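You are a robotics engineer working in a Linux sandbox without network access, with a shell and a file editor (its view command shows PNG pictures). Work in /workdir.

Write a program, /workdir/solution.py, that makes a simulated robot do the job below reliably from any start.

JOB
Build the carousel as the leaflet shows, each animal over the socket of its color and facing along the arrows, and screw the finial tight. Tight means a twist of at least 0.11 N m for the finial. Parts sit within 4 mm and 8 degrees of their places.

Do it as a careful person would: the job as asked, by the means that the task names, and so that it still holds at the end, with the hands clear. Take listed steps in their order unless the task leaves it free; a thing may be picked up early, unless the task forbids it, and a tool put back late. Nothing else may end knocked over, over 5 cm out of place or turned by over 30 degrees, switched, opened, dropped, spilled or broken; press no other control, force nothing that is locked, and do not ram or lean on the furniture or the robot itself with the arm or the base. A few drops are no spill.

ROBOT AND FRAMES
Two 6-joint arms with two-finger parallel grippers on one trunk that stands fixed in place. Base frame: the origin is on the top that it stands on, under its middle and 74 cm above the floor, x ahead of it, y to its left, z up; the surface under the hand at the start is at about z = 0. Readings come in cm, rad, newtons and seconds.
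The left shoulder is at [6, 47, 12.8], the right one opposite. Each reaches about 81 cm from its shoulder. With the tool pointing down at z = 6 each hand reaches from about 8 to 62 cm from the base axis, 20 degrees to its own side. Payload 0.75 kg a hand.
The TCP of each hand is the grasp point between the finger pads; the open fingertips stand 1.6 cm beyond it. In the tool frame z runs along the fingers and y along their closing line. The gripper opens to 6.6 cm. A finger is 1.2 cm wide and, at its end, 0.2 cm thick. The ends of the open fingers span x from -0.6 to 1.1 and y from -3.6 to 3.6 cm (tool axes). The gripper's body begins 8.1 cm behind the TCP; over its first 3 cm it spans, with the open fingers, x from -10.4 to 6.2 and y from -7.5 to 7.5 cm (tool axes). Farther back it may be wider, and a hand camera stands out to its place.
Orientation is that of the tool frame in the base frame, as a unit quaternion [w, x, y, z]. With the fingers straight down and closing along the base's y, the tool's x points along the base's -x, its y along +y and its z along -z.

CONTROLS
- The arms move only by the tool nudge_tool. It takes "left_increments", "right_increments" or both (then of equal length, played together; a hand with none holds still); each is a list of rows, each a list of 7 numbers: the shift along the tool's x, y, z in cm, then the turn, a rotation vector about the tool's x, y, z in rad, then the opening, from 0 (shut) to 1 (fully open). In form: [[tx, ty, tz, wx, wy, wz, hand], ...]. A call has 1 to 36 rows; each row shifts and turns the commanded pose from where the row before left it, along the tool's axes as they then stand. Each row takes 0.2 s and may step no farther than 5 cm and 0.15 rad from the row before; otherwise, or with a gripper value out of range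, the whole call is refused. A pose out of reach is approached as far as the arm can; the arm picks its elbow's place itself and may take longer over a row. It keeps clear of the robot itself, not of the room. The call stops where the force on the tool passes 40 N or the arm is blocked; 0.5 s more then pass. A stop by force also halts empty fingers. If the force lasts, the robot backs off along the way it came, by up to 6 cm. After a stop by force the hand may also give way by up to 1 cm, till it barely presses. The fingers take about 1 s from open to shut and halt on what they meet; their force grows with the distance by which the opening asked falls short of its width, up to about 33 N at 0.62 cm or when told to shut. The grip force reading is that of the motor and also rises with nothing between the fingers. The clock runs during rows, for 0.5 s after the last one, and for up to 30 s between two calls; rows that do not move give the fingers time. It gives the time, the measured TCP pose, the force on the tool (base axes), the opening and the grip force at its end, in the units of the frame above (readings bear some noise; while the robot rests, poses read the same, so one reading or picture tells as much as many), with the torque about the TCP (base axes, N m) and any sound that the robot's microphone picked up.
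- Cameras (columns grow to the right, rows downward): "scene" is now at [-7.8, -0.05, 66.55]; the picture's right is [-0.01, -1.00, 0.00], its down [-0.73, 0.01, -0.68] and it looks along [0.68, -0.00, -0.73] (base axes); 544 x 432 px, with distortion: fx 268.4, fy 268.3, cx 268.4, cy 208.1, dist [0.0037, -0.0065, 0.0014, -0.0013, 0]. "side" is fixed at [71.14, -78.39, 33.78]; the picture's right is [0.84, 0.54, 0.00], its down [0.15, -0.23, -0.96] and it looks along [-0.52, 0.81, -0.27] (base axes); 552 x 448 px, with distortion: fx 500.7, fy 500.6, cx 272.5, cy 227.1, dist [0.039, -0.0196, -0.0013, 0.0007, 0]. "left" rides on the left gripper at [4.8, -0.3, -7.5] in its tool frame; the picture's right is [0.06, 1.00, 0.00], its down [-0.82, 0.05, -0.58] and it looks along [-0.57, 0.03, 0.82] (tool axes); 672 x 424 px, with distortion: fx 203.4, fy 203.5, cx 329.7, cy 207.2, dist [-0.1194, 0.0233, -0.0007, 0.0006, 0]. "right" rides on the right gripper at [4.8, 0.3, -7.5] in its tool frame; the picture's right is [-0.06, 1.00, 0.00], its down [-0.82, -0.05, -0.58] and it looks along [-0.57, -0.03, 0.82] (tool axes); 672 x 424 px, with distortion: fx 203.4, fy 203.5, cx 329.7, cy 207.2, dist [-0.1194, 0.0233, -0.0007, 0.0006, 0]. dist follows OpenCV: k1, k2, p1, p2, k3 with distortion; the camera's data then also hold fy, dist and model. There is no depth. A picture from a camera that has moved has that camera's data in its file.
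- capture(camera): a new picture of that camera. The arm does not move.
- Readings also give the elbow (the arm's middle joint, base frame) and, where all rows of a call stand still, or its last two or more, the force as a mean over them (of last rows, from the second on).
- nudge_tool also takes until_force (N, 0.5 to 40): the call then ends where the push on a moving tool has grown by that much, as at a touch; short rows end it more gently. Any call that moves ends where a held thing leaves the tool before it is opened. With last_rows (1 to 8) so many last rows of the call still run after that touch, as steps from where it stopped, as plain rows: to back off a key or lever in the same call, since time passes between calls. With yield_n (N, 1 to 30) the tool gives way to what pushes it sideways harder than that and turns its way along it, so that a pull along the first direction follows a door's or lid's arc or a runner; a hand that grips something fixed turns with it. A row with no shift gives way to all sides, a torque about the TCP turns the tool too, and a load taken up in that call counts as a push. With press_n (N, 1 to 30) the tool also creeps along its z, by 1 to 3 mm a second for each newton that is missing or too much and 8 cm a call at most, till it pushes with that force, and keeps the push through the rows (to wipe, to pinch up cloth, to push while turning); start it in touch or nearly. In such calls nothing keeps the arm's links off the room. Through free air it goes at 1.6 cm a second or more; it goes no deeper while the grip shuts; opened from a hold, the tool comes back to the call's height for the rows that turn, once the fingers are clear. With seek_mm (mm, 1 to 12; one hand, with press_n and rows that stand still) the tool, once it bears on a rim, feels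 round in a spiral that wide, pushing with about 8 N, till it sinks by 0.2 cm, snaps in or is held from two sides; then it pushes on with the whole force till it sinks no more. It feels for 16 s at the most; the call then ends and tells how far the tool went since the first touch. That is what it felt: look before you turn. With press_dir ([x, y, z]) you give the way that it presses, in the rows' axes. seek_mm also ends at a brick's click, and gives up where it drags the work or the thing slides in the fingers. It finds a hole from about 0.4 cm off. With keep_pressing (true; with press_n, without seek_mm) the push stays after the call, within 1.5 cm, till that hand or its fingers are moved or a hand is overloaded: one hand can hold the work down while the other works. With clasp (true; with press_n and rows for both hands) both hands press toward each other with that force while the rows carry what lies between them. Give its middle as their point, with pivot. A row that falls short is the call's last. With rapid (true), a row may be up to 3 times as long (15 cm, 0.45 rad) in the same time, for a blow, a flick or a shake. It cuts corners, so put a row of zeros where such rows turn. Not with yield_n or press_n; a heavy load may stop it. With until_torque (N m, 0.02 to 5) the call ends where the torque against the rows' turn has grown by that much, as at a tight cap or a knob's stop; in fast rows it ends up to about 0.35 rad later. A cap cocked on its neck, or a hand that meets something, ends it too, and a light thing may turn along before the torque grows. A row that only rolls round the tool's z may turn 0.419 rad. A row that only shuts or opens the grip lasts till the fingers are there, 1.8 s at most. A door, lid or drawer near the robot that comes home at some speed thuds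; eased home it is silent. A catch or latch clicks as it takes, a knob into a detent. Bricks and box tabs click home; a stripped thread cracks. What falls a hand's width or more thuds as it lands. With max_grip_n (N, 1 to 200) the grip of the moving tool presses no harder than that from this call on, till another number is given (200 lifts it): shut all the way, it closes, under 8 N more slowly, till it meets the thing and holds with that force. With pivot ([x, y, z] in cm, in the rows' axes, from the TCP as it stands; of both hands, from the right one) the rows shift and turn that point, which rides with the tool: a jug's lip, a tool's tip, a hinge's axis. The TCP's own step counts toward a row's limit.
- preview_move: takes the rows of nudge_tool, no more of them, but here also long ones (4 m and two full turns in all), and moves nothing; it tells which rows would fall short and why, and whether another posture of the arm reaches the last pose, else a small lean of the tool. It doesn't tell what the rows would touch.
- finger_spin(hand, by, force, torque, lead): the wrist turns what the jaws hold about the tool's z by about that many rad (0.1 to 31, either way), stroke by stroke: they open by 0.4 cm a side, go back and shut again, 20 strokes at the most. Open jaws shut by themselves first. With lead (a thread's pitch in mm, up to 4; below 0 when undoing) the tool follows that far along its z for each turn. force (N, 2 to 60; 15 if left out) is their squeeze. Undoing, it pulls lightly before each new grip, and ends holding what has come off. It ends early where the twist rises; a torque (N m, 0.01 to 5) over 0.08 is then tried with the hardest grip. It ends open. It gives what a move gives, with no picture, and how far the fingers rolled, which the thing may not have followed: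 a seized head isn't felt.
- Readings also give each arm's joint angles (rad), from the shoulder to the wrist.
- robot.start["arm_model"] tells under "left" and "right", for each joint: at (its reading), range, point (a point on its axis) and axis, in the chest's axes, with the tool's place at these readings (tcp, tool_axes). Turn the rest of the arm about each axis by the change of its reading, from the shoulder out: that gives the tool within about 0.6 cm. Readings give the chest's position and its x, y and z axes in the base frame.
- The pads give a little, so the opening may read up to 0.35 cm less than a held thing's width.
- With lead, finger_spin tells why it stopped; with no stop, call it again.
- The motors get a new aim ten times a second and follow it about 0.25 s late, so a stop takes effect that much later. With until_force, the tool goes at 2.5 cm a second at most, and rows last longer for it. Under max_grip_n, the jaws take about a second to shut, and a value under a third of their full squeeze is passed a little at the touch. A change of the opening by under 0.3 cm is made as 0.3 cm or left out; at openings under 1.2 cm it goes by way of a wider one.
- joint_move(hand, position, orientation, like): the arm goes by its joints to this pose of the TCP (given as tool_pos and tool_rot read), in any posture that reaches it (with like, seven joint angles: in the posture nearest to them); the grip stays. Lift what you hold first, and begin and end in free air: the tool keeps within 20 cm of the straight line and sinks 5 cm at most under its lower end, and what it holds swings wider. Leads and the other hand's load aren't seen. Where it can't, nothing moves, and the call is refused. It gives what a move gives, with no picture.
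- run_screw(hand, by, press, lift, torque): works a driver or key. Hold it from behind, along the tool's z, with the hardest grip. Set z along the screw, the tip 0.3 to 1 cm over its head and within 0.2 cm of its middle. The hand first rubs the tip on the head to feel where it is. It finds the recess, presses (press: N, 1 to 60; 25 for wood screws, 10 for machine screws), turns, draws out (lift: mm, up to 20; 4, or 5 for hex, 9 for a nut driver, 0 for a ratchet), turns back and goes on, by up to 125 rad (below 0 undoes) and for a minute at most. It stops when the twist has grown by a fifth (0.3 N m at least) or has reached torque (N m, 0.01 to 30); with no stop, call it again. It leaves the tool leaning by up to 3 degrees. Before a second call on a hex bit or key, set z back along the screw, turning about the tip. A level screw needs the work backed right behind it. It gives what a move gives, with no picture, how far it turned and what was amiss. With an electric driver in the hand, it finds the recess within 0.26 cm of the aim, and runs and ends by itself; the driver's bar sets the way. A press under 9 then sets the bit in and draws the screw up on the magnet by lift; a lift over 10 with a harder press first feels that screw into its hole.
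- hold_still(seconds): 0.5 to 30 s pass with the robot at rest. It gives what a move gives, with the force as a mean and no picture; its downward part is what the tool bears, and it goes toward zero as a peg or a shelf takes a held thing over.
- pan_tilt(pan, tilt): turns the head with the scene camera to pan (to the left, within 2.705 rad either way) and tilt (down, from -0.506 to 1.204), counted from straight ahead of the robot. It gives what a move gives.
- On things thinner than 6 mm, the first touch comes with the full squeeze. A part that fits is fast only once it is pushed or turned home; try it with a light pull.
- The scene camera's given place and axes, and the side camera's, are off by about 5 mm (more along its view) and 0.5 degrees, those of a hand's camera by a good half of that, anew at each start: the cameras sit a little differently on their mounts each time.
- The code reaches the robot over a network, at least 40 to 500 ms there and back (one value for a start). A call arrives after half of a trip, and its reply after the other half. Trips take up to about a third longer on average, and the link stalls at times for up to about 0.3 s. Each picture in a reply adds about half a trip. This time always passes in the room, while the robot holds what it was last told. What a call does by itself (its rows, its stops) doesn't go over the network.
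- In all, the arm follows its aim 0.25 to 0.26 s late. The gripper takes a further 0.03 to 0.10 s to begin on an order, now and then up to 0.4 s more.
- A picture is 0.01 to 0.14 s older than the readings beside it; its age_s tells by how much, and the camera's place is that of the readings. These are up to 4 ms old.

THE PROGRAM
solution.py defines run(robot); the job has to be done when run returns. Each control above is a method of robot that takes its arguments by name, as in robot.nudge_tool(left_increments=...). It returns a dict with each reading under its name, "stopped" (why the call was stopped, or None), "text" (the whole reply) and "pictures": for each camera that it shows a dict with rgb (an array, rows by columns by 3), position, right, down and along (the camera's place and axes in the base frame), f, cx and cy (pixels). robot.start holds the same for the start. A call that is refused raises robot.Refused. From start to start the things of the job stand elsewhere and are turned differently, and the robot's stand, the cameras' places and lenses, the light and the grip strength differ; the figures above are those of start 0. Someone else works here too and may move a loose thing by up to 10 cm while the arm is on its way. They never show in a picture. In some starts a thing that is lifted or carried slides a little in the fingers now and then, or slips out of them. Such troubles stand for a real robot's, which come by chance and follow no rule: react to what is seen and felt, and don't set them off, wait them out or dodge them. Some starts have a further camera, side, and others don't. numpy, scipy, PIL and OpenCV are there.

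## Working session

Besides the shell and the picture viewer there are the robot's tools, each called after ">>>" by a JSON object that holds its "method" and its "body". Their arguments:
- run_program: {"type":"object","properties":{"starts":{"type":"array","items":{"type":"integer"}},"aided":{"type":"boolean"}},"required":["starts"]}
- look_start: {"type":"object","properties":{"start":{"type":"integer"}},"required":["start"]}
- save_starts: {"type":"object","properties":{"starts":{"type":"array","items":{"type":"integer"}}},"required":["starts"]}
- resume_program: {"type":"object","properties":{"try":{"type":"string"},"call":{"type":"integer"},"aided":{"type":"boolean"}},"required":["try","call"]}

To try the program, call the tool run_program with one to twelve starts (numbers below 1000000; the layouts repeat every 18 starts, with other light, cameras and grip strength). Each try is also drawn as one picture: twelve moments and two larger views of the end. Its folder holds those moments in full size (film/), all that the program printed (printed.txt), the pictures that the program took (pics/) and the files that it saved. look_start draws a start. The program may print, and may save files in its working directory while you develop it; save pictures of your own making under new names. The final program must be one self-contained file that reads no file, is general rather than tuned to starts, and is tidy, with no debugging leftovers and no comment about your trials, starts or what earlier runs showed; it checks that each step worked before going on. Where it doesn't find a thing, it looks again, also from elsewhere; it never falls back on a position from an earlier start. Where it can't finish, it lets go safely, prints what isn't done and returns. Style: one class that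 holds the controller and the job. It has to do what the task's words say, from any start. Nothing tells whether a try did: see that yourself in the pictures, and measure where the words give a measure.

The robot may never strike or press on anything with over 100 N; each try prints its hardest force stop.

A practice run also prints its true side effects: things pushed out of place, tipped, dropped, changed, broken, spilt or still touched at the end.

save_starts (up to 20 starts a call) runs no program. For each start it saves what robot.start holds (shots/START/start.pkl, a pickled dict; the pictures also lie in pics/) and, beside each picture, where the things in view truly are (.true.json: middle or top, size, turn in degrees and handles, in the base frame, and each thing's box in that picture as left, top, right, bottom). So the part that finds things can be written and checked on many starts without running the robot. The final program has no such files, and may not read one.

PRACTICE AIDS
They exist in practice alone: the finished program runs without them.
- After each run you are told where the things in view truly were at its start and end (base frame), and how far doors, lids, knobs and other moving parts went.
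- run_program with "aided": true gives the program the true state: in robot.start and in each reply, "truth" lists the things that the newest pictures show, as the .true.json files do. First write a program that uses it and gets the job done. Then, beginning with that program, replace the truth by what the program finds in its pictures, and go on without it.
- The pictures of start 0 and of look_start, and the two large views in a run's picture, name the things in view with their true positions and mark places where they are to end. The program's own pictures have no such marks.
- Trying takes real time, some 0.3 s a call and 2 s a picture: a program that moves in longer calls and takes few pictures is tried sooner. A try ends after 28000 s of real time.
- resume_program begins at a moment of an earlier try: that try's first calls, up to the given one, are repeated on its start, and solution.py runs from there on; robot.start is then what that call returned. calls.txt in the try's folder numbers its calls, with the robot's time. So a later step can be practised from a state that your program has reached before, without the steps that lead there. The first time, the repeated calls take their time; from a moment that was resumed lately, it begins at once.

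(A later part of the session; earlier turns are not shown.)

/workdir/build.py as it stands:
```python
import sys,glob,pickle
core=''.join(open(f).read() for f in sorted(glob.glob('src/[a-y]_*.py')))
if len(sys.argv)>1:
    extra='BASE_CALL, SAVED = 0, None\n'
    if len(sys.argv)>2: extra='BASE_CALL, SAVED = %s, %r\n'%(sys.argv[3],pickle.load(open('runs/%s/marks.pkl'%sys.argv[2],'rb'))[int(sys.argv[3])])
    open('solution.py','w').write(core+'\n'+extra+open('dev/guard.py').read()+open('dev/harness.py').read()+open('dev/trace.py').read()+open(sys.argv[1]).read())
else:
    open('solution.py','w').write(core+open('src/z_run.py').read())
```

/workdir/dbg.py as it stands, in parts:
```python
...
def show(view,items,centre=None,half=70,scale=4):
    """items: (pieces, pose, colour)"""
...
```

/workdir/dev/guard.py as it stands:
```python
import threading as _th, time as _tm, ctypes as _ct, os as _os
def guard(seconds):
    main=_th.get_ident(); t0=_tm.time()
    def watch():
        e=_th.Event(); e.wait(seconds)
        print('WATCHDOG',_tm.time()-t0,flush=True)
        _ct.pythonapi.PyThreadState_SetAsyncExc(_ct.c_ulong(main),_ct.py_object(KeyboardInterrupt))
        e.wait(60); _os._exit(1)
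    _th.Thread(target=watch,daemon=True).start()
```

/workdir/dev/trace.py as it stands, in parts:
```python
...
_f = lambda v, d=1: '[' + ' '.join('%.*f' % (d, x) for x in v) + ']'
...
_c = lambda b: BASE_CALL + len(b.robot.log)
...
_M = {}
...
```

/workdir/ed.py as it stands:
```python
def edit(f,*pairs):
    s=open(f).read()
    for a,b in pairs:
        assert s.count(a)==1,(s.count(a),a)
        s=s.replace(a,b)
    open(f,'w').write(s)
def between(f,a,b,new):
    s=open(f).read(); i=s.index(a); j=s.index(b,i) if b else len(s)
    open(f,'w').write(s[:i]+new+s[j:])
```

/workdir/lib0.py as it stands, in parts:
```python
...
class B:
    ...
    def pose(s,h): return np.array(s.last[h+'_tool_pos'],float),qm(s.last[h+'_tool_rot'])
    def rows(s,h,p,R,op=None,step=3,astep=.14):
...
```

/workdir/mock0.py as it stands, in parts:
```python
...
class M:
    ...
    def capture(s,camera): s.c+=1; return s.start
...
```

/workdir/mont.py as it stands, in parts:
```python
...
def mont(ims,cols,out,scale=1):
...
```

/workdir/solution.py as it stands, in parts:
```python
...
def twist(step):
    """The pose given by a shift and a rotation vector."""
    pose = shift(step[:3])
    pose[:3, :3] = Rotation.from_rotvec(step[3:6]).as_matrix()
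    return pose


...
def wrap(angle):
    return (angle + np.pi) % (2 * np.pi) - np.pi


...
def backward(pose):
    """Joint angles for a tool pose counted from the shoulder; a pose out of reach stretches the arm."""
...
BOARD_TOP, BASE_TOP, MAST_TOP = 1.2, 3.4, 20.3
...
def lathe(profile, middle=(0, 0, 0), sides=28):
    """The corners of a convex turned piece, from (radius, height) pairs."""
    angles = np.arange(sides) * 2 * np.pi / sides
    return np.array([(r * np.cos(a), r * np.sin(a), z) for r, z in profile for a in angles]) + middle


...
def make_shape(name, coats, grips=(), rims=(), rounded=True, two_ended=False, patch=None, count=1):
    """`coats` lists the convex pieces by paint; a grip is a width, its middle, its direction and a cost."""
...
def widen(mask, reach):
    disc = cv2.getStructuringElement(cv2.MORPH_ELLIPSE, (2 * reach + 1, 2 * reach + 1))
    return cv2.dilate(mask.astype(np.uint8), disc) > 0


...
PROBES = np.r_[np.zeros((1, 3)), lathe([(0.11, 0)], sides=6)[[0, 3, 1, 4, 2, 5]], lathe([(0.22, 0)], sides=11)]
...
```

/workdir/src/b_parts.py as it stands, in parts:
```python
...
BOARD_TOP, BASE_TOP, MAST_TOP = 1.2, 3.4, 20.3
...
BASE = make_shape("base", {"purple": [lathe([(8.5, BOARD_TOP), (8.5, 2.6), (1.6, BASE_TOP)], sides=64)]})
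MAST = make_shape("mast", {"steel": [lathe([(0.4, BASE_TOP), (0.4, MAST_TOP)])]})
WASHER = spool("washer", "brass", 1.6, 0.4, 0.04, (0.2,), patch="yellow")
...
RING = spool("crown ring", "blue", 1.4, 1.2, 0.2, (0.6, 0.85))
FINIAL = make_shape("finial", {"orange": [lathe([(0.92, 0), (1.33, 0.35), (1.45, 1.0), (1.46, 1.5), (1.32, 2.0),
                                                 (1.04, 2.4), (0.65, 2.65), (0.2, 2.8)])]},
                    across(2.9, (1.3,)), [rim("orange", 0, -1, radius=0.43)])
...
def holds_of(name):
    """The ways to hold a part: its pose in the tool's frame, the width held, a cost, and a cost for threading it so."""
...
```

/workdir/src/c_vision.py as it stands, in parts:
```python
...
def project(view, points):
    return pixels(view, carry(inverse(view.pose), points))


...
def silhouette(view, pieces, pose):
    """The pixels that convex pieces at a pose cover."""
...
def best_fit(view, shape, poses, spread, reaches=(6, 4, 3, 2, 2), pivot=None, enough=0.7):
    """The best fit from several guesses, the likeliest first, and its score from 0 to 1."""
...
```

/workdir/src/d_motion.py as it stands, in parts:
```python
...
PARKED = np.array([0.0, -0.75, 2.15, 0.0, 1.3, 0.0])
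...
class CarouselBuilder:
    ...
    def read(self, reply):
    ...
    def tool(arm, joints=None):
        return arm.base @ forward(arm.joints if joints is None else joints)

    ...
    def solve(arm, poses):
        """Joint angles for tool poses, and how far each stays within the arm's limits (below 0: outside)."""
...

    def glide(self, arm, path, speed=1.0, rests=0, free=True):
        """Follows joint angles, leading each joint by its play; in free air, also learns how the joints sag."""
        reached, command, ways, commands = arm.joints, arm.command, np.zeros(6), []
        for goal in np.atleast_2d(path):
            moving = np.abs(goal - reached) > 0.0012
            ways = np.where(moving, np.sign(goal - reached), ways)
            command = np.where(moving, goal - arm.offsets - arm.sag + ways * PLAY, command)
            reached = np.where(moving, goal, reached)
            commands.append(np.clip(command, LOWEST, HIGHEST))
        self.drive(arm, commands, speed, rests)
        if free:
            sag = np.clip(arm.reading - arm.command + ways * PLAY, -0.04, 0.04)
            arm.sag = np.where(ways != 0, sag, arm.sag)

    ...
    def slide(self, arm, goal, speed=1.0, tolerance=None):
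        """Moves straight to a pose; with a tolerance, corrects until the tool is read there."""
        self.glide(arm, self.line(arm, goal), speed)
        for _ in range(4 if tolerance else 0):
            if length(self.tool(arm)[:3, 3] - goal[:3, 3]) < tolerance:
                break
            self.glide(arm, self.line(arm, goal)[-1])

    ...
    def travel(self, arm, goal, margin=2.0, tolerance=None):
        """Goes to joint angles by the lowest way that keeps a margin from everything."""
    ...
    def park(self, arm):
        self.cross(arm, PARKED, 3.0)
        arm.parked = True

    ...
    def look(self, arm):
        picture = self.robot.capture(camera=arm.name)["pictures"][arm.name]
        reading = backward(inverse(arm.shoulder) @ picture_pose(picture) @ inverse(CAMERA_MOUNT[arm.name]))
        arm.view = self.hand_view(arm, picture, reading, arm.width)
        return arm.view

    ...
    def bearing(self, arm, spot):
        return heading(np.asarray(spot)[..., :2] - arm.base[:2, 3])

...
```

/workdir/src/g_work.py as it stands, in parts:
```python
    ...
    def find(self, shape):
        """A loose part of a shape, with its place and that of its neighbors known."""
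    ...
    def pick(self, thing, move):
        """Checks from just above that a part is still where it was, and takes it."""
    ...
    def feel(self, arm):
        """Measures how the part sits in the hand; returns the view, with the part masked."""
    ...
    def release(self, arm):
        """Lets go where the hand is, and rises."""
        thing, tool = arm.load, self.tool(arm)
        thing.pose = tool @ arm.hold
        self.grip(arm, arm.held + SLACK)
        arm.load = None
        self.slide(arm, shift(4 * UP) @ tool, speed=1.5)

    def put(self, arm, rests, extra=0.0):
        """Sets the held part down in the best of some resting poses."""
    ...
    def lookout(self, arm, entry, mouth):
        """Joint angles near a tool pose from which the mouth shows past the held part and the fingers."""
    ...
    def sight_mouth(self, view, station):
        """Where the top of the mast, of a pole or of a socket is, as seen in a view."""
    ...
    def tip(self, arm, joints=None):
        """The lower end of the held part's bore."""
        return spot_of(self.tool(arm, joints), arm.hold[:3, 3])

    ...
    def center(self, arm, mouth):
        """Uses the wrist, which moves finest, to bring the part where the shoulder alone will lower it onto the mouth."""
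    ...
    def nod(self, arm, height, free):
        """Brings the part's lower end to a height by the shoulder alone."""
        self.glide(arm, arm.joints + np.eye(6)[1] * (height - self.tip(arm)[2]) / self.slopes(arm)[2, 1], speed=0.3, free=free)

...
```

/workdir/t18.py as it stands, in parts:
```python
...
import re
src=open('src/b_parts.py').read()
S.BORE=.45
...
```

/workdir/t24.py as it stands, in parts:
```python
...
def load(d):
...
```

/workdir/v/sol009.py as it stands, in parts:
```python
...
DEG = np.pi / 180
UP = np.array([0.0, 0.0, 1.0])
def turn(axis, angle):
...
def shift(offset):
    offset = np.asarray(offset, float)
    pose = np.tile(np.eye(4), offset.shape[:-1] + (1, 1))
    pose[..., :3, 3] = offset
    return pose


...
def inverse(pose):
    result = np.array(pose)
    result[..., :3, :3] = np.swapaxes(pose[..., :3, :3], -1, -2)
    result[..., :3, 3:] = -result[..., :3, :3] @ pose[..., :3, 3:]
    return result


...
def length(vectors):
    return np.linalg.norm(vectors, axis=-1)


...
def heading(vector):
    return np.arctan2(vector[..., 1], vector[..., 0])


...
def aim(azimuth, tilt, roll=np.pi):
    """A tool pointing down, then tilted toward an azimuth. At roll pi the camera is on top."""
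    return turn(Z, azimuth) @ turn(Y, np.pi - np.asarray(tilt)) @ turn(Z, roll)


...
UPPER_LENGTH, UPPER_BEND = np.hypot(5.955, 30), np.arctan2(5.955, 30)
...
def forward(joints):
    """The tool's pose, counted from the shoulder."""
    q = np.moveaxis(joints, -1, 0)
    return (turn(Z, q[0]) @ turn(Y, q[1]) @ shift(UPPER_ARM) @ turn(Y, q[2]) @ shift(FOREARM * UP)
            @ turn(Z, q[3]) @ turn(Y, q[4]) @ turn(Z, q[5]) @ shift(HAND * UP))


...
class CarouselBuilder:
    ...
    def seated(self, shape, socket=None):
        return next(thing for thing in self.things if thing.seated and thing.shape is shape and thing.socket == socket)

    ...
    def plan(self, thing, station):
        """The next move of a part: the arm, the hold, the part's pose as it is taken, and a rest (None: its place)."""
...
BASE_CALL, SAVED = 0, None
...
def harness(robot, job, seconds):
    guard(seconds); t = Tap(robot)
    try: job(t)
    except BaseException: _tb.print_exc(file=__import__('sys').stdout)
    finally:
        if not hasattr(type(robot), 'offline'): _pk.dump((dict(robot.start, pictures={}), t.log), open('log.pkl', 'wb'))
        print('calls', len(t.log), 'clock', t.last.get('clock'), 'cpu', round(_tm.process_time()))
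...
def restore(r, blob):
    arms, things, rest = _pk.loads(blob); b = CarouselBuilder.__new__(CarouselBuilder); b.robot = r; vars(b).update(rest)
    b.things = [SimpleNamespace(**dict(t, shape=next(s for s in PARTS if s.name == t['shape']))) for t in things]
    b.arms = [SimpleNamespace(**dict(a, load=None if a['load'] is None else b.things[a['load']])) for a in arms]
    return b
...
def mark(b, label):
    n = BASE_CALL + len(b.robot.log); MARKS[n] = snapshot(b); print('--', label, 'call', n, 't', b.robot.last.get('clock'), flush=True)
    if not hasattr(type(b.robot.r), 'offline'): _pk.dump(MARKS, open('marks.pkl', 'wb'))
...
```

View /workdir/v/a.png

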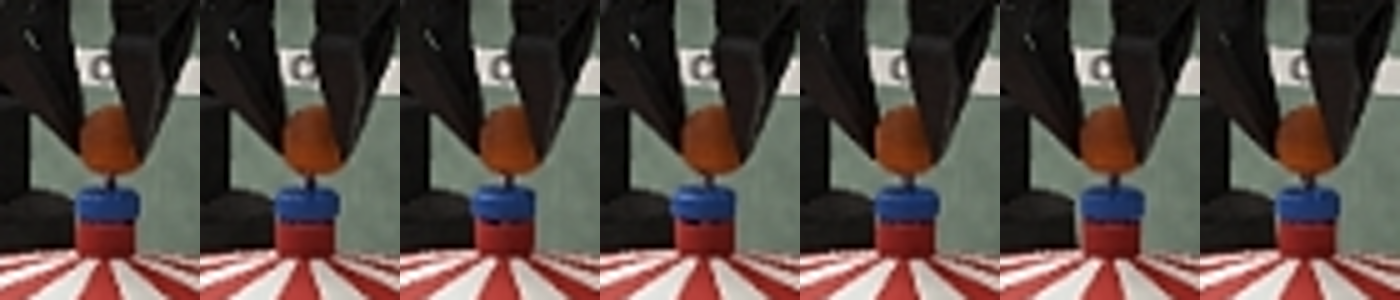

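```bash
cd /workdir && cat > dev/e7.py <<'EOF'
def st(b, arm, tag):
    x = b.robot.last
    fin = [t for t in x.get('truth', []) if 'finial' in str(t)]
    print(tag, _c(b), 'tcp', _f(b.tool(arm)[:3, 3], 2), 'F', _f(x[arm.name + '_force']), 'T', _f(x[arm.name + '_torque'], 2), 'w %.2f' % arm.width, 'lag', _f(arm.command - arm.reading, 3), x.get('stopped'), x.get('sound', ''))
def peek(b, arm):
    x = b.robot.capture(camera=arm.name); print('   truth', [t for t in x.get('truth', []) if 'finial' in str(t)])
    b.robot.capture(camera='side')
def job(r):
    b = restore(r, SAVED); arm = b.arms[1]; mouth = b.mouth
    _M.update(mouth=mouth, log=[])
    b.nod(arm, mouth[2] - 0.1, False); st(b, arm, 'down'); peek(b, arm)
    axis = shift(b.tip(arm)); tool = shift(-0.2 * UP) @ b.tool(arm)
    path = b.solve(arm, axis @ turn(Z, -np.linspace(0, 58, 12) * DEG) @ inverse(axis) @ tool)[0]
    path[:, 5] = np.unwrap(path[:, 5]); print(path[[0, -1]])
    b.glide(arm, path, speed=1.0, free=False); st(b, arm, 'turned'); peek(b, arm)
    th = arm.load; b.release(arm); peek(b, arm)
    th.pose = shift(mouth); th.seated = True
    mark(b, 'released')
    arm = b.arms[0]; arm.opening = 4.6
    tools = shift(mouth + (1.3 + 1.0) * UP) @ aim(b.bearing(arm, mouth), 0)
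    high = shift(mouth + 6 * UP) @ aim(b.bearing(arm, mouth), 15 * DEG)
    b.travel(arm, b.solve(arm, high)[0]); b.slide(arm, shift(0.6 * UP) @ tools, tolerance=0.2); st(b, arm, 'over'); peek(b, arm)
    view = b.look(arm); pose, share = best_fit(view, FINIAL, [th.pose], [0.3, 0.3, 0.3, 0.01, 0.01, 0.01]); print(pose[:3, 3], share)
    tools = shift(pose[:3, 3] + 2.2 * UP) @ aim(b.bearing(arm, mouth), 0)
    b.slide(arm, tools, tolerance=0.1); st(b, arm, 'round'); peek(b, arm)
    mark(b, 'round')
    for k in range(4):
        x = b.read(r.finger_spin(hand='left', by=6.28, force=10, torque=0.16, lead=1.0)); print(x['text'][:400]); st(b, arm, 'spun'); peek(b, arm)
def run(robot): harness(robot, job, 1500)
EOF
python3 build.py dev/e7.py 014_start4 1163 && python3 -c "import solution"; tail -n 3 runs/014_start4/calls.txt
```

```text
1161 1867.4 s capture
1162 1867.6 s capture
1163 1869.9 s nudge_tool
```

>>> {"method": "resume_program", "body": {"try": "014_start4", "call": 1163, "aided": true}}

```text
start 4: the program ran to its end; ended at 1914 s after 39 calls; force stops 0; side effects: none; picture: runs/015_start4/film.png
truly, at the start (base frame, cm): brass washer middle [26.0, 17.0, 2.2], turned -90.0 degrees; carousel platform middle [43.5, 26.5, 2.7], turned -70.0 degrees; column drum middle [51.5, 1.5, 3.0], turned 163.0 degrees; column drum middle [49.2, 9.0, 3.0], turned -90.0 degrees; striped canopy middle [43.5, -17.5, 3.3], turned -90.0 degrees; crown ring middle [42.8, -32.8, 1.8], turned 177.0 degrees; carousel pole middle [29.0, 41.0, 5.8], turned -90.0 degrees; short bead middle [18.0, -9.4, 0.6], turned 19.0 degrees; wooden duck middle [30.7, -28.0, 3.1], turned 24.0 degrees; carousel pole middle [35.0, 41.0, 5.8], turned -90.0 degrees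; long bead middle [26.2, -20.3, 2.6], turned 179.0 degrees; wooden whale middle [18.0, 14.6, 1.6], turned -119.0 degrees; carousel pole middle [41.0, 41.0, 5.8], turned -90.0 degrees; short bead middle [37.7, -29.3, 1.8], turned 21.0 degrees; wooden rabbit middle [26.3, 50.2, 0.8], turned -177.0 degrees; carousel pole middle [47.0, 41.0, 5.8], turned -90.0 degrees
truly, at the end (base frame, cm): carousel platform middle [34.5, 4.2, 5.3], turned -161.0 degrees; column drum middle [34.5, 4.2, 8.6], turned -139.0 degrees; column drum middle [34.5, 4.2, 12.2], turned -37.0 degrees; striped canopy middle [34.5, 4.2, 16.1], turned -34.0 degrees; crown ring middle [34.5, 4.3, 18.8], turned -88.0 degrees; short bead middle [35.5, 9.1, 5.2], turned 24.0 degrees; wooden duck middle [32.7, 9.7, 7.9], turned -160.0 degrees; carousel pole middle [36.3, -1.2, 9.2], turned -138.0 degrees; long bead middle [29.1, 2.4, 7.4], turned 80.0 degrees; wooden whale middle [29.1, 2.5, 10.4], turned -69.0 degrees; short bead middle [36.4, -1.2, 6.6], turned 163.0 degrees; wooden rabbit middle [36.4, -1.3, 9.2], turned 16.0 degrees; long bead middle [40.0, 6.1, 7.4], turned 110.0 degrees; wooden snail middle [40.0, 6.2, 10.4], turned 111.0 degrees; finial middle [52.0, -4.6, 2.6], turned 79.0 degrees; carousel base middle [34.5, 4.3, 10.8], turned -90.0 degrees
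27.89, 32.51]
right_tool_pos: [28.26, -47.28, 25.21]
right_tool_rot: [0.246, 0.0
spun 1191 tcp [0.26 -0.73 22.13] F [5.4 -8.3 5.6] T [0.18 0.16 -0.05] w 0.00 lag [-0.014 -0.034 0.061 -0.002 -0.027 -0.004] the jaws are shut, and hold nothing 
   truth [{'name': 'finial', 'centre': [52.0, -4.6, 2.6], 'size': [2.9, 2.9, 2.8], 'yaw': 79.0, 'tilt': 123, 'foot_top_z': [0.2, 5.1]}]
clock: 1908.1
left_tool_pos: [34.89, 4.29, 22.35]
left_tool_rot: [0.019, 0.903, -0.429, -0.017]
left_force: [6.2, -7.0, 5.0]
left_mean force: [5.82, -7.87, 4.71]
left_torque: [0.16, 0.18, -0.04]
left_width: 0.0
left_finger_force: 0.1
left_joint angles: [0.956, 0.674, 0.0, 0.565, 0.054, 1.911, -3.058]
left_elbow: [19.49, 27.89, 32.51]
right_tool_pos: [28.26, -47.28, 25.21]
right_tool_rot: [0.246, 0
spun 1194 tcp [0.26 -0.72 22.11] F [6.2 -7.0 5.0] T [0.16 0.18 -0.04] w 0.00 lag [-0.014 -0.035 0.061 -0.004 -0.027 -0.004] the jaws are shut, and hold nothing 
   truth [{'name': 'finial', 'centre': [52.0, -4.6, 2.6], 'size': [2.9, 2.9, 2.8], 'yaw': 79.0, 'tilt': 123, 'foot_top_z': [0.2, 5.1]}]
clock: 1910.7
left_tool_pos: [34.89, 4.29, 22.35]
left_tool_rot: [0.019, 0.903, -0.429, -0.017]
left_force: [4.1, -6.5, 2.8]
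left_mean force: [4.63, -6.75, 3.67]
left_torque: [0.09, 0.15, -0.01]
left_width: 0.0
left_finger_force: 0.1
left_joint angles: [0.956, 0.674, 0.0, 0.567, 0.054, 1.911, -3.058]
left_elbow: [19.49, 27.89, 32.51]
right_tool_pos: [28.26, -47.28, 25.2]
right_tool_rot: [0.246, 0.
spun 1197 tcp [0.26 -0.72 22.11] F [4.1 -6.5 2.8] T [0.09 0.15 -0.01] w 0.00 lag [-0.014 -0.035 0.061 -0.004 -0.027 -0.004] the jaws are shut, and hold nothing 
   truth [{'name': 'finial', 'centre': [52.0, -4.6, 2.6], 'size': [2.9, 2.9, 2.8], 'yaw': 79.0, 'tilt': 123, 'foot_top_z': [0.2, 5.1]}]
clock: 1913.3
left_tool_pos: [34.89, 4.3, 22.34]
left_tool_rot: [0.019, 0.903, -0.429, -0.017]
left_force: [4.0, -5.3, 2.5]
left_mean force: [4.16, -5.56, 3.37]
left_torque: [0.12, 0.13, -0.01]
left_width: 0.0
left_finger_force: 0.0
left_joint angles: [0.956, 0.674, 0.0, 0.567, 0.052, 1.909, -3.058]
left_elbow: [19.51, 27.89, 32.61]
right_tool_pos: [28.26, -47.28, 25.2]
right_tool_rot: [0.246, 0.0
spun 1200 tcp [0.26 -0.71 22.10] F [4.0 -5.3 2.5] T [0.12 0.13 -0.01] w 0.00 lag [-0.014 -0.034 0.059 -0.004 -0.026 -0.004] the jaws are shut, and hold nothing 
   truth [{'name': 'finial', 'centre': [52.0, -4.6, 2.6], 'size': [2.9, 2.9, 2.8], 'yaw': 79.0, 'tilt': 123, 'foot_top_z': [0.2, 5.1]}]
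calls 39 clock 1913.3 cpu 1
```

```bash
cd /workdir && head -n 22 runs/015_start4/printed.txt | cut -c1-260; python3 - <<'EOF'
import glob,cv2,numpy as np
fs=sorted(glob.glob('runs/015_start4/pics/*side.png'))[-9:][:5]; print(fs)
a=[cv2.resize(cv2.imread(f)[140:200,295:335],None,fx=5,fy=5,interpolation=cv2.INTER_CUBIC) for f in fs]
cv2.imwrite('v/a.png',np.hstack(a))
EOF
```

```text
down 1164 tcp [0.82 -1.72 21.86] F [4.9 6.1 9.9] T [-0.21 0.23 0.07] w 2.76 lag [0.012 -0.010 0.012 0.007 0.013 0.003] None 
   truth [{'name': 'finial', 'centre': [35.6, 3.5, 21.5], 'size': [2.9, 2.9, 2.8], 'yaw': -119.0, 'tilt': 0, 'foot_top_z': [20.1, 22.9]}]
[[ 0.99  0.61  0.74  0.18  1.47  2.59]
 [ 1.14  0.65  0.67 -0.21  1.53  3.71]]
turned 1167 tcp [1.08 -1.92 21.74] F [-4.7 -15.0 -4.2] T [0.21 -0.04 0.09] w 2.76 lag [0.018 -0.010 0.003 0.003 0.018 0.004] None 
   truth [{'name': 'finial', 'centre': [36.1, 3.2, 21.3], 'size': [2.9, 2.9, 2.8], 'yaw': -141.0, 'tilt': 15, 'foot_top_z': [19.6, 23.1]}]
  release 1169 [1.79 -1.62 19.78] F [-5 -15 -4]
   truth [{'name': 'finial', 'centre': [52.0, -4.6, 2.6], 'size': [2.9, 2.9, 2.8], 'yaw': 79.0, 'tilt': 123, 'foot_top_z': [0.2, 5.1]}]
-- released call 1173 t 1878.0
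over 1180 tcp [-0.22 -0.32 24.10] F [-2.0 2.5 -4.7] T [-0.06 -0.15 0.03] w 4.65 lag [-0.012 -0.058 0.091 -0.005 -0.047 -0.006] None 
   truth [{'name': 'finial', 'centre': [52.0, -4.6, 2.6], 'size': [2.9, 2.9, 2.8], 'yaw': 79.0, 'tilt': 123, 'foot_top_z': [0.2, 5.1]}]
[-0.1  -0.32 20.3 ] 0.0
round 1188 tcp [0.11 -0.63 22.86] F [-1.3 1.1 2.9] T [0.23 0.07 0.03] w 4.65 lag [-0.011 -0.023 0.066 -0.006 -0.032 -0.009] None 
   truth [{'name': 'finial', 'centre': [52.0, -4.6, 2.6], 'size': [2.9, 2.9, 2.8], 'yaw': 79.0, 'tilt': 123, 'foot_top_z': [0.2, 5.1]}]
-- round call 1190 t 1901.0
clock: 1905.5
left_tool_pos: [34.89, 4.28, 22.37]
left_tool_rot: [0.02, 0.903, -0.429, -0.017]
left_force: [5.4, -8.3, 5.6]
left_mean force: [6.43, -9.4, 5.57]
left_torque: [0.18, 0.16, -0.05]
left_width: 0.0
['runs/015_start4/pics/1233_side.png', 'runs/015_start4/pics/1236_side.png', 'runs/015_start4/pics/1240_side.png', 'runs/015_start4/pics/1249_side.png', 'runs/015_start4/pics/1257_side.png']
```

View /workdir/v/a.png

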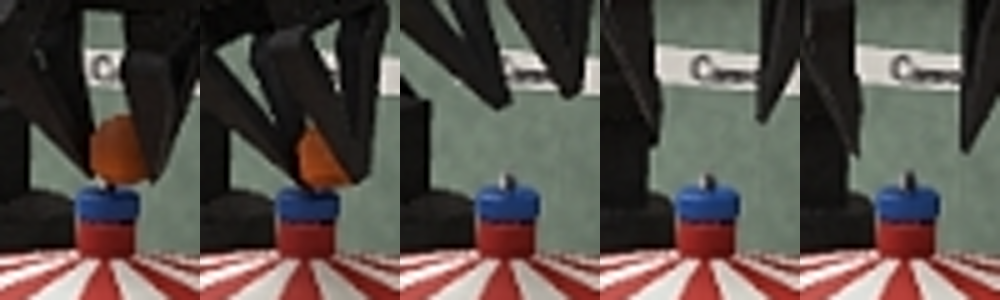

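```bash
cd /workdir && cat > t31.py <<'EOF'
import pickle,sys,numpy as np
from solution import *
np.set_printoptions(precision=3,suppress=True,linewidth=200)
def pose(x,h):
    w,a,b,c=x[h+'_tool_rot']; P=shift(x[h+'_tool_pos']); P[:3,:3]=Rotation.from_quat([a,b,c,w]).as_matrix(); return P
runs=sys.argv[1].split('+'); st,log=pickle.load(open('runs/%s/log.pkl'%runs[0].split(':')[0],'rb'))
log=[]
for r in runs:
    d,n=r.split(':'); l=pickle.load(open('runs/%s/log.pkl'%d,'rb'))[1]; log+=l; log=log[:int(n)]
S={'left':shift([6,47,12.8]),'right':shift([6,-47,12.8])}; C={h:pose(st,h) for h in S}; rows=[]
for i,(n,k,x) in enumerate(log,1):
    if n!='nudge_tool' or isinstance(x,str): continue
    for h in S:
        if h+'_increments' in k:
            for r in k[h+'_increments']: C[h]=C[h]@twist(np.array(r[:6]))
            qc=backward(inverse(S[h])@C[h]); qr=backward(inverse(S[h])@pose(x,h)); ja=np.array(x[h+'_joint angles'])[[0,1,3,4,5,6]]
            rows.append((i,h,qc,qr,ja,x[h+'_force'],x['stopped']))
if __name__=='__main__':
  for i,h,qc,qr,ja,F,s in rows:
    if eval(sys.argv[2]): print(i,h[0],'q',qr,'lag',wrap(qc-qr),'ik-read',(qr-ja)[1:3],np.round(F),s or '')
EOF
python3 t31.py 012_start4:1092+014_start4:1163+015_start4:1200 "np.abs(qc-PARKED).max()<0.06" | awk 'NR%3==0' | cut -c1-200; python3 t31.py 012_start4:1092+014_start4:1163+015_start4:1200 "i>1152" | cut -c1-200
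```

```text
24 l q [ 0.031 -0.775  2.166 -0.068  1.325  0.017] lag [-0.026  0.005 -0.005  0.024 -0.007 -0.016] ik-read [-0. -0.] [4. 0. 5.] 
415 l q [ 0.037 -0.76   2.167 -0.084  1.318  0.028] lag [-0.038 -0.01   0.004  0.036  0.008 -0.045] ik-read [-0.001 -0.001] [ 4. -2.  3.] 
657 r q [-0.019 -0.774  2.174  0.004  1.243 -0.005] lag [ 0.026 -0.001 -0.021 -0.029  0.02   0.016] ik-read [-0.001 -0.001] [ 3. -1.  4.] 
869 l q [ 0.028 -0.763  2.169 -0.077  1.307  0.012] lag [-0.033 -0.014  0.001  0.026  0.013 -0.035] ik-read [ 0. -0.] [ 3. -1.  5.] 
1174 r q [-0.001 -0.779  2.192 -0.016  1.232  0.024] lag [ 0.012 -0.006 -0.022 -0.021  0.032 -0.003] ik-read [ 0.001 -0.002] [3. 1. 5.] 
1155 r q [1.015 0.619 0.717 0.154 1.44  2.607] lag [ 0.    -0.035  0.023 -0.002  0.008  0.006] ik-read [-0.001  0.003] [5. 9. 1.] 
1156 r q [1.016 0.611 0.727 0.148 1.438 2.607] lag [-0.001 -0.027  0.012 -0.008  0.023  0.005] ik-read [ 0.002 -0.004] [2. 6. 1.] 
1157 r q [1.019 0.611 0.723 0.139 1.451 2.611] lag [-0.004 -0.027  0.016 -0.002  0.01   0.002] ik-read [ 0.002 -0.005] [-6. -6. -6.] 
1158 r q [1.018 0.613 0.719 0.139 1.455 2.614] lag [-0.003 -0.029  0.021 -0.004  0.009 -0.001] ik-read [ 0.004 -0.007] [-3. -3. -4.] 
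1159 r q [1.02  0.607 0.735 0.136 1.431 2.607] lag [-0.005 -0.023  0.005 -0.001  0.022  0.006] ik-read [0.    0.002] [ 8. 16.  9.] 
1160 r q [1.02  0.621 0.71  0.137 1.45  2.614] lag [-0.005 -0.003  0.03  -0.002  0.004 -0.001] ik-read [ 0.001 -0.002] [ -8. -12.   5.] 
1163 r q [1.021 0.619 0.713 0.136 1.452 2.613] lag [-0.006 -0.039  0.027 -0.     0.002 -0.   ] ik-read [ 0.003 -0.004] [-3. -1. -5.] 
1164 r q [1.003 0.622 0.727 0.128 1.441 2.61 ] lag [ 0.012 -0.01   0.012  0.007  0.013  0.003] ik-read [ 0.001 -0.003] [ 5.  6. 10.] 
1167 r q [ 1.133  0.657  0.669 -0.267  1.496  3.046] lag [ 0.018 -0.01   0.003  0.003  0.018  0.004] ik-read [ 0.004 -0.006] [ -5. -15.  -4.] 
1170 r q [ 1.126  0.665  0.65  -0.278  1.507  3.052] lag [ 0.026 -0.018  0.021  0.014  0.007 -0.002] ik-read [-0.     0.001] [2. 1. 4.] 
1171 r q [ 1.126  0.835  0.196 -0.278  1.794  2.974] lag [ 0.009 -0.015  0.005  0.     0.015  0.   ] ik-read [ 0.03  -0.062] [-2. -3. -1.] 
1174 r q [-0.001 -0.779  2.192 -0.016  1.232  0.024] lag [ 0.012 -0.006 -0.022 -0.021  0.032 -0.003] ik-read [ 0.001 -0.002] [3. 1. 5.] 
1175 l q [-0.985  0.424  0.873 -0.017  1.621  3.058] lag [-0.016 -0.005  0.02   0.003 -0.012 -0.008] ik-read [ 0.    -0.001] [-6. 11. -7.] 
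1176 l q [-0.957  0.711  0.453 -0.054  1.995  3.056] lag [-0.011 -0.029  0.068 -0.007 -0.032 -0.006] ik-read [ 0.004 -0.008] [-9. 12. -6.] 
1177 l q [-0.957  0.688  0.482 -0.05   1.964  3.057] lag [-0.019 -0.053  0.067  0.002 -0.033 -0.007] ik-read [ 0.006 -0.012] [  8. -10.   3.] 
1178 l q [-0.959  0.671  0.493 -0.06   1.98   3.058] lag [-0.019 -0.037  0.056 -0.002 -0.026 -0.008] ik-read [-0.001  0.001] [-4.  5. -6.] 
1179 l q [-0.96   0.692  0.476 -0.044  1.971  3.056] lag [-0.018 -0.031  0.073  0.001 -0.034 -0.006] ik-read [ 0.003 -0.006] [ 4. -5.  4.] 
1180 l q [-0.958  0.693  0.458 -0.059  1.999  3.056] lag [-0.012 -0.058  0.091 -0.005 -0.047 -0.006] ik-read [ 0.004 -0.008] [-2.  2. -5.] 
1184 l q [-0.956  0.656  0.562 -0.049  1.911  3.057] lag [-0.014 -0.047  0.057  0.004 -0.027 -0.007] ik-read [ 0.002 -0.003] [ 12. -16.   7.] 
1185 l q [-0.959  0.666  0.561 -0.056  1.942  3.057] lag [-0.019 -0.024  0.058 -0.004 -0.028 -0.007] ik-read [ 0.003 -0.004] [-7. 11. -5.] 
1186 l q [-0.959  0.666  0.553 -0.052  1.922  3.058] lag [-0.018 -0.053  0.066  0.007 -0.033 -0.008] ik-read [ 0.003 -0.006] [ 2. -3. -2.] 
1187 l q [-0.96   0.656  0.562 -0.045  1.937  3.059] lag [-0.017 -0.046  0.057  0.001 -0.028 -0.009] ik-read [ 0.003 -0.005] [-2.  2. -4.] 
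1188 l q [-0.959  0.666  0.553 -0.05   1.921  3.059] lag [-0.011 -0.023  0.066 -0.006 -0.032 -0.009] ik-read [ 0.005 -0.009] [-1.  1.  3.] 
```

```bash
cd /workdir && cat > t32.py <<'EOF'
import sys; sys.argv=[0,sys.argv[1],'0']
from t31 import *
for h in ('left','right'):
    R=[r for r in rows if r[1]==h and r[3][2]>0.6]
    qc=np.array([r[2] for r in R]); qr=np.array([r[3] for r in R]); Cm=forward(qc)
    way=np.sign(np.diff(qc,axis=0,prepend=qc[:1]))*(np.abs(np.diff(qc,axis=0,prepend=qc[:1]))>0.05)
    def feats(q):
        a=q[:,1]+UPPER_BEND; f=q[:,1]+q[:,2]; T=forward(q); 
        return np.sin(a),np.sin(f),T
    def res(x,use=1):
        q=backward(twist(x[:6]*use)@Cm); lag=wrap(q-qr)
        sa,sf,T=feats(qr)
        g=np.zeros_like(lag); g[:,1]=x[6]*sa+x[7]*sf; g[:,2]=x[8]*sf
        return ((lag-g-way*x[9:15])*(way!=0)).ravel()
    for use in (0,1):
        s=least_squares(lambda x:res(x,use),np.zeros(15),loss='soft_l1',f_scale=0.005)
        e=res(s.x,use).reshape(-1,6); print(h,len(R),'D',s.x[:6],'grav',s.x[6:9],'play',s.x[9:15],'rms',np.sqrt((e**2).sum(0)/(way!=0).sum(0)))
    C0=S[h]@twist(s.x[:6])@inverse(S[h])@pose(st,h); print(' start cmd',C0[:3,3],Rotation.from_matrix(C0[:3,:3]).as_quat(),' read',st[h+'_tool_pos'],st[h+'_tool_rot'])
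EOF
python3 t32.py 012_start4:1092; python3 t32.py 012_start9:2000;  python3 t32.py 012_start0:2000
```

```text
left 517 D [0. 0. 0. 0. 0. 0.] grav [-0.01   0.002  0.003] play [-0.     0.014  0.007  0.003  0.004  0.003] rms [0.014 0.009 0.008 0.013 0.008 0.013]
left 517 D [ 0.201 -0.106 -0.04  -0.019 -0.011  0.001] grav [-0.018 -0.01  -0.005] play [0.002 0.014 0.008 0.005 0.004 0.003] rms [0.005 0.007 0.008 0.006 0.005 0.007]
 start cmd [27.331  9.633 28.427] [ 0.003  1.    -0.003  0.002]  read [27.26, 9.42, 27.5] [-0.004, 0.004, 1.0, 0.007]
right 374 D [0. 0. 0. 0. 0. 0.] grav [-0.024 -0.003 -0.003] play [-0.     0.012  0.006  0.     0.003  0.003] rms [0.011 0.01  0.01  0.012 0.014 0.011]
right 374 D [ 0.173  0.207 -0.427  0.015 -0.011 -0.004] grav [-0.022 -0.009 -0.004] play [0.    0.013 0.007 0.004 0.005 0.003] rms [0.004 0.01  0.009 0.005 0.01  0.006]
 start cmd [ 31.988 -15.251  23.237] [-0.     1.     0.001  0.001]  read [31.8, -15.2, 22.92] [-0.004, -0.002, 1.0, -0.006]
left 271 D [0. 0. 0. 0. 0. 0.] grav [-0.017 -0.002  0.008] play [0.002 0.012 0.007 0.002 0.004 0.003] rms [0.01  0.007 0.011 0.013 0.008 0.011]
left 271 D [ 0.384 -0.323 -0.058 -0.021 -0.015 -0.002] grav [-0.022 -0.008 -0.01 ] play [0.002 0.012 0.008 0.005 0.003 0.002] rms [0.003 0.006 0.008 0.006 0.005 0.006]
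 start cmd [34.578  7.229 23.94 ] [ 0.004  1.    -0.003  0.003]  read [34.43, 7.39, 22.76] [-0.004, 0.003, 1.0, 0.007]
right 168 D [0. 0. 0. 0. 0. 0.] grav [-0.017 -0.002  0.001] play [0.001 0.013 0.005 0.003 0.004 0.004] rms [0.006 0.032 0.007 0.01  0.036 0.027]
right 168 D [ 0.183  0.064  0.078  0.008 -0.007  0.002] grav [-0.02  -0.006 -0.008] play [0.002 0.012 0.005 0.005 0.004 0.003] rms [0.003 0.032 0.007 0.008 0.033 0.028]
 start cmd [ 29.095 -20.039  27.555] [-0.003  1.    -0.001 -0.   ]  read [29.07, -20.03, 27.09] [-0.004, -0.002, 1.0, -0.005]
left 115 D [0. 0. 0. 0. 0. 0.] grav [-0.008  0.007 -0.004] play [-0.     0.014  0.009 -0.002  0.006  0.001] rms [0.008 0.009 0.006 0.005 0.004 0.009]
left 115 D [-0.077  0.03   0.013 -0.008 -0.003  0.   ] grav [-0.013 -0.003 -0.002] play [0.002 0.014 0.008 0.001 0.006 0.003] rms [0.003 0.009 0.006 0.003 0.005 0.005]
 start cmd [32.688 13.09  25.755] [ 0.003  1.     0.003 -0.003]  read [32.79, 12.95, 25.4] [-0.005, 0.003, 1.0, 0.007]
right 12 D [0. 0. 0. 0. 0. 0.] grav [-0.007  0.006 -0.011] play [-0.001  0.012  0.009  0.001  0.007  0.005] rms [0.013 0.004 0.005 0.006 0.006 0.013]
right 12 D [-0.119 -0.04  -0.14   0.01  -0.009 -0.   ] grav [-0.011 -0.011 -0.002] play [0.003 0.012 0.008 0.004 0.005 0.002] rms [0.006 0.003 0.003 0.003 0.004 0.006]
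 start cmd [ 32.933 -12.175  23.384] [-0.003  1.    -0.001 -0.   ]  read [33.14, -12.02, 22.91] [-0.005, -0.003, 1.0, -0.006]
```

```bash
cd /workdir && python3 - <<'EOF'
from t24 import *; from dbg import *; from solution import *
V=load('012_start4'); ims=[]
cs=[c for c,v in V.items() if v.by in('feel','verify') and (c<200 or c>960)]
print([(c,V[c].by) for c in cs])
sel=[]
for c in cs:
    v=V[c]; d=length(v.pose[:3,3]-[0,0,20.3]); p=project(v,[(0,0,20)])[0]
    vis=not silhouette(v,v.arm.load.shape.pieces,v.tool@v.arm.hold)[int(np.clip(p[1],0,423)),int(np.clip(p[0],0,671))] if v.arm.load else True
    if d<16 and vis and 20<p[0]<650 and 20<p[1]<400: sel.append((c,d,p))
print([(c,round(d,1)) for c,d,p in sel])
for c,d,p in sel[:8]:
    v=V[c]; im=show(v,[],p,25,6); cv2.putText(im,'%d %.1f'%(c,d),(5,20),0,.7,(0,255,255),2); ims.append(im)
mont(ims,4,'v/a.png')
EOF
```

```text
[(60, 'feel'), (62, 'feel'), (65, 'feel'), (77, 'verify'), (91, 'feel'), (94, 'feel'), (96, 'feel'), (107, 'verify'), (127, 'feel'), (130, 'feel'), (132, 'feel'), (144, 'verify'), (166, 'feel'), (169, 'feel'), (171, 'feel'), (180, 'verify'), (192, 'feel'), (194, 'feel'), (197, 'feel'), (967, 'feel'), (969, 'feel'), (972, 'feel'), (988, 'feel'), (991, 'feel'), (1032, 'feel'), (1035, 'feel'), (1062, 'verify'), (1071, 'feel'), (1073, 'feel'), (1078, 'feel'), (1092, 'verify')]
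[(62, np.float64(10.2)), (94, np.float64(14.7)), (130, np.float64(13.6)), (144, np.float64(6.5)), (169, np.float64(12.5)), (180, np.float64(5.9)), (1062, np.float64(13.8)), (1073, np.float64(11.7)), (1092, np.float64(13.8))]
```

View /workdir/v/a.png

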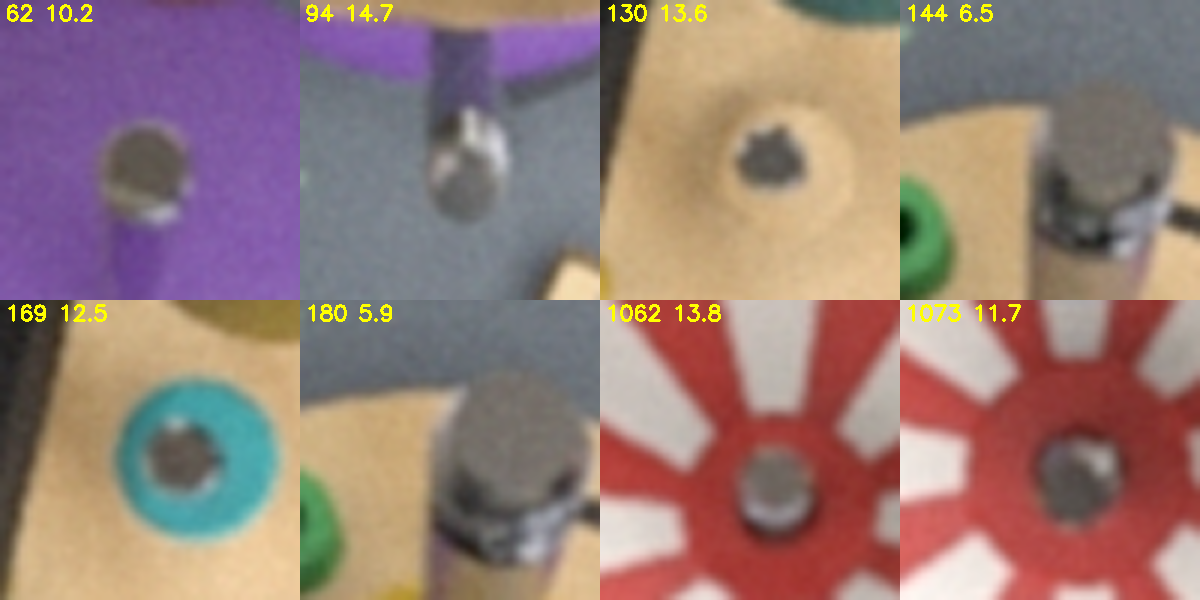

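```bash
cd /workdir && cat > t33.py <<'EOF'
from t24 import *; from dbg import *; from solution import *
import solution as S, copy
views=[]
for run in ('012_start4','012_start9','012_start0'):
    V=load(run)
    for c,v in V.items():
        if v.by not in('feel','verify'): continue
        d=length(v.pose[:3,3]-[0,0,20.3]); p=project(v,[(0,0,20)])[0]
        if d<16 and 20<p[0]<650 and 20<p[1]<400:
            if v.arm.load: v.free&=~widen(silhouette(v,v.arm.load.shape.pieces,v.tool@v.arm.hold),3)
            if v.free[int(p[1]),int(p[0])]:
                v.free&=silhouette(v,[lathe([(1.7,-0.6),(1.7,0)],(0,0,20.3))],np.eye(4)); views.append((run[-1]+':%d'%c,v))
print([n for n,v in views])
for r,z1,z2 in [(0.4,19.7,19.4),(0.3,19.7,19.4),(0.32,19.7,19.4),(0.3,19.9,19.6),(0.3,19.5,19.3),(0.3,19.4,19.0),(0.3,20.29,19.4),(0.3,20.29,19.7)]:
    sh=make_shape('m',{'steel':[lathe([(0.4,BASE_TOP),(0.4,z2),(r,z1)]),lathe([(r,z1),(r,20.3)])]})
    out=[best_fit(v,sh,shift(1.5*PROBES[[0,7,9,11,13,15,17]]),[0.3,0.3,1e-3,1e-4,1e-4,1e-4],(6,4,3,2,2),enough=0.85) for n,v in views]
    print(r,z1,z2,'%.3f'%np.mean([o[1] for o in out]),np.array([o[1] for o in out]))
EOF
python3 t33.py
```

```text
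['4:62', '4:94', '4:130', '4:144', '4:169', '4:180', '4:264', '4:313', '4:393', '4:413', '4:436', '4:438', '4:527', '4:544', '4:594', '4:643', '4:685', '4:688', '4:741', '4:743', '4:753', '4:755', '4:800', '4:802', '4:915', '4:917', '4:928', '4:945', '4:947', '4:957', '4:1062', '4:1073', '4:1092', '9:61', '9:73', '9:104', '9:153', '9:162', '9:175', '9:189', '9:232', '9:245', '9:267', '9:297', '9:328', '9:400', '9:403', '9:490', '9:527', '9:531', '9:546', '9:549', '9:565', '0:52', '0:67', '0:104']
0.4 19.7 19.4 0.585 [0.56 0.67 0.56 0.61 0.62 0.48 0.56 0.45 0.56 0.69 0.7  0.64 0.86 0.69 0.81 0.5  0.46 0.58 0.69 0.61 0.64 0.62 0.65 0.7  0.67 0.6  0.68 0.58 0.54 0.69 0.59 0.66 0.54 0.7  0.63 0.67 0.66 0.53 0.58
 0.62 0.63 0.34 0.7  0.66 0.62 0.57 0.66 0.5  0.61 0.32 0.66 0.34 0.59 0.29 0.22 0.23]
0.3 19.7 19.4 0.568 [0.62 0.73 0.69 0.64 0.64 0.56 0.56 0.36 0.53 0.66 0.51 0.67 0.68 0.58 0.59 0.56 0.44 0.48 0.66 0.48 0.68 0.48 0.57 0.59 0.71 0.48 0.63 0.5  0.48 0.44 0.57 0.59 0.51 0.64 0.7  0.67 0.67 0.36 0.61
 0.61 0.41 0.56 0.54 0.66 0.58 0.52 0.64 0.66 0.7  0.44 0.72 0.45 0.57 0.31 0.44 0.46]
0.32 19.7 19.4 0.570 [0.57 0.69 0.76 0.64 0.73 0.52 0.55 0.39 0.66 0.64 0.4  0.64 0.68 0.6  0.55 0.53 0.51 0.48 0.68 0.56 0.65 0.45 0.58 0.61 0.7  0.47 0.68 0.53 0.5  0.42 0.56 0.57 0.47 0.65 0.69 0.72 0.63 0.59 0.67
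 0.59 0.43 0.53 0.66 0.69 0.55 0.56 0.62 0.63 0.6  0.5  0.65 0.42 0.56 0.2  0.4  0.43]
0.3 19.9 19.6 0.589 [0.68 0.67 0.68 0.68 0.58 0.59 0.54 0.43 0.54 0.67 0.54 0.66 0.7  0.64 0.64 0.54 0.49 0.5  0.69 0.57 0.67 0.56 0.64 0.64 0.73 0.56 0.69 0.56 0.51 0.47 0.59 0.55 0.53 0.64 0.69 0.78 0.66 0.56 0.64
 0.59 0.48 0.54 0.57 0.63 0.58 0.63 0.61 0.64 0.74 0.48 0.73 0.47 0.6  0.16 0.34 0.46]
0.3 19.5 19.3 0.571 [0.6  0.68 0.7  0.66 0.67 0.52 0.48 0.32 0.57 0.66 0.46 0.61 0.68 0.53 0.59 0.59 0.42 0.48 0.68 0.5  0.71 0.51 0.65 0.63 0.66 0.59 0.65 0.51 0.46 0.52 0.51 0.63 0.53 0.65 0.73 0.7  0.64 0.52 0.66
 0.63 0.44 0.62 0.58 0.69 0.59 0.55 0.61 0.63 0.67 0.41 0.67 0.45 0.55 0.3  0.36 0.41]
0.3 19.4 19.0 0.553 [0.7  0.61 0.73 0.63 0.7  0.48 0.58 0.27 0.48 0.58 0.43 0.66 0.61 0.42 0.44 0.58 0.32 0.41 0.64 0.53 0.64 0.48 0.64 0.61 0.65 0.59 0.64 0.44 0.47 0.49 0.49 0.52 0.53 0.61 0.75 0.69 0.62 0.48 0.62
 0.63 0.48 0.56 0.57 0.64 0.57 0.52 0.56 0.69 0.63 0.42 0.73 0.52 0.43 0.53 0.28 0.43]
0.3 20.29 19.4 0.602 [0.7  0.7  0.68 0.65 0.66 0.55 0.57 0.4  0.67 0.66 0.54 0.68 0.76 0.65 0.67 0.58 0.52 0.56 0.79 0.58 0.65 0.54 0.55 0.69 0.76 0.63 0.75 0.65 0.6  0.56 0.61 0.61 0.58 0.66 0.7  0.8  0.67 0.53 0.62
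 0.67 0.45 0.56 0.64 0.65 0.63 0.63 0.68 0.69 0.59 0.48 0.65 0.38 0.57 0.24 0.21 0.22]
0.3 20.29 19.7 0.597 [0.68 0.7  0.64 0.64 0.69 0.48 0.6  0.39 0.67 0.69 0.58 0.66 0.8  0.72 0.7  0.55 0.52 0.53 0.77 0.55 0.68 0.6  0.57 0.71 0.77 0.66 0.74 0.62 0.56 0.53 0.59 0.61 0.56 0.62 0.62 0.75 0.63 0.53 0.63
 0.66 0.48 0.58 0.64 0.66 0.62 0.59 0.71 0.65 0.57 0.47 0.68 0.38 0.56 0.17 0.23 0.23]
```

```bash
cd /workdir && python3 - <<'EOF'
from ed import *
edit('src/b_parts.py', ('[lathe([(0.4, BASE_TOP), (0.4, MAST_TOP)])]', '[lathe([(0.4, BASE_TOP), (0.4, 19.6), (0.3, MAST_TOP)])]'))
edit('src/d_motion.py', ('''    def glide(self, arm, path,''', '''    def reset(self, arm, joints):
        """Sends the arm to joint readings by an absolute move, so that its command is known exactly."""
        pose = arm.shoulder @ forward(joints)
        x, y, z, w = Rotation.from_matrix(pose[:3, :3]).as_quat().tolist()
        self.read(self.robot.joint_move(hand=arm.name, position=pose[:3, 3].tolist(), orientation=[w, x, y, z]))
        arm.command = joints

    def glide(self, arm, path,'''))
EOF
cat > dev/e8.py <<'EOF'
def st(b, arm, tag):
    x = b.robot.last
    t = [t for t in b.robot.capture(camera=arm.name).get('truth', []) if 'finial' in str(t)]
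    print(tag, _c(b), 'tip', _f(b.tip(arm), 2), 'F', _f(x[arm.name + '_force'], 0), 'Tz %.2f' % x[arm.name + '_torque'][2], 'w %.2f' % arm.width, 'lag', _f((arm.command - arm.reading) * 1000, 0), x.get('stopped') or '', x.get('sound', ''), t and (t[0]['centre'], t[0]['yaw'], t[0].get('tilt')))
    return t and t[0]
def job(r):
    b = restore(r, SAVED)
    for arm in b.arms:
        b.park(arm); print(arm.name, 'lag', arm.command - arm.reading); t0 = r.last['clock']
        b.reset(arm, PARKED); print(arm.name, 'lag', arm.command - arm.reading, r.last['clock'] - t0, r.last['text'][-200:]); arm.sag = np.array([0, 0, 0.01, 0, 0, 0])
    holds = holds_of('finial'); tilt = np.arccos(-holds.poses[:, 2, 2]) / DEG
    holds.threading[np.abs(tilt - 15) > 1] = np.inf
    station = b.station(FINIAL, None)
    for k in range(3):
        th = b.find(FINIAL); m = b.plan(th, station); b.pick(th, m)
        if m.rest is None: break
        b.put(m.arm, m.rest[None])
    arm = m.arm
    entries = shift(station.depth * UP) @ station.seats @ inverse(arm.hold)
    joints, room = b.solve(arm, shift(1.3 * UP) @ entries)
    az = wrap(heading(entries[:, :3, 2]) - b.bearing(arm, (0, 0, 0))); print(np.c_[joints, room, az / DEG][room > 0])
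    best = np.argmin(np.abs(az - 55 * DEG) + 99 * (room < 0.03))
    b.travel(arm, b.lookout(arm, entries[best], station.mouth), margin=1.5)
    view = b.feel(arm); ring = b.seated(RING)
    pose, share = best_fit(view, RING, [ring.pose], [0.3, 0.3, 0.3, 1e-3, 1e-3, 1e-3]); print('ring', pose[:3, 3], share)
    pose, share = best_fit(view, RING, [ring.pose], [0.3, 0.3, 1e-3, 1e-3, 1e-3, 1e-3]); print('ring', pose[:3, 3], share)
    mouth, share = b.sight_mouth(view, station); mouth[:2] = pose[:2, 3]
    entry = shift(mouth - station.seats[best, :3, 3]) @ station.seats[best]
    b.slide(arm, shift(1.3 * UP) @ entry @ inverse(arm.hold), tolerance=0.3)
    b.feel(arm)
    b.slide(arm, shift(0.8 * UP) @ entry @ inverse(arm.hold), tolerance=0.2)
    b.mouth = mouth; _M.update(mouth=mouth, log=[])
    b.center(arm, mouth); st(b, arm, 'centred')
    mark(b, 'above')
    for dz in (0.4, 0.2, 0, -0.2, -0.4):
        b.nod(arm, mouth[2] + dz, False); st(b, arm, 'down %.1f' % dz)
    b.robot.capture(camera='side')
    mark(b, 'end')
def run(robot): harness(robot, job, 1500)
EOF
python3 build.py dev/e8.py 012_start4 1092 && python3 -c "import solution"
```

```text
(no output)
```

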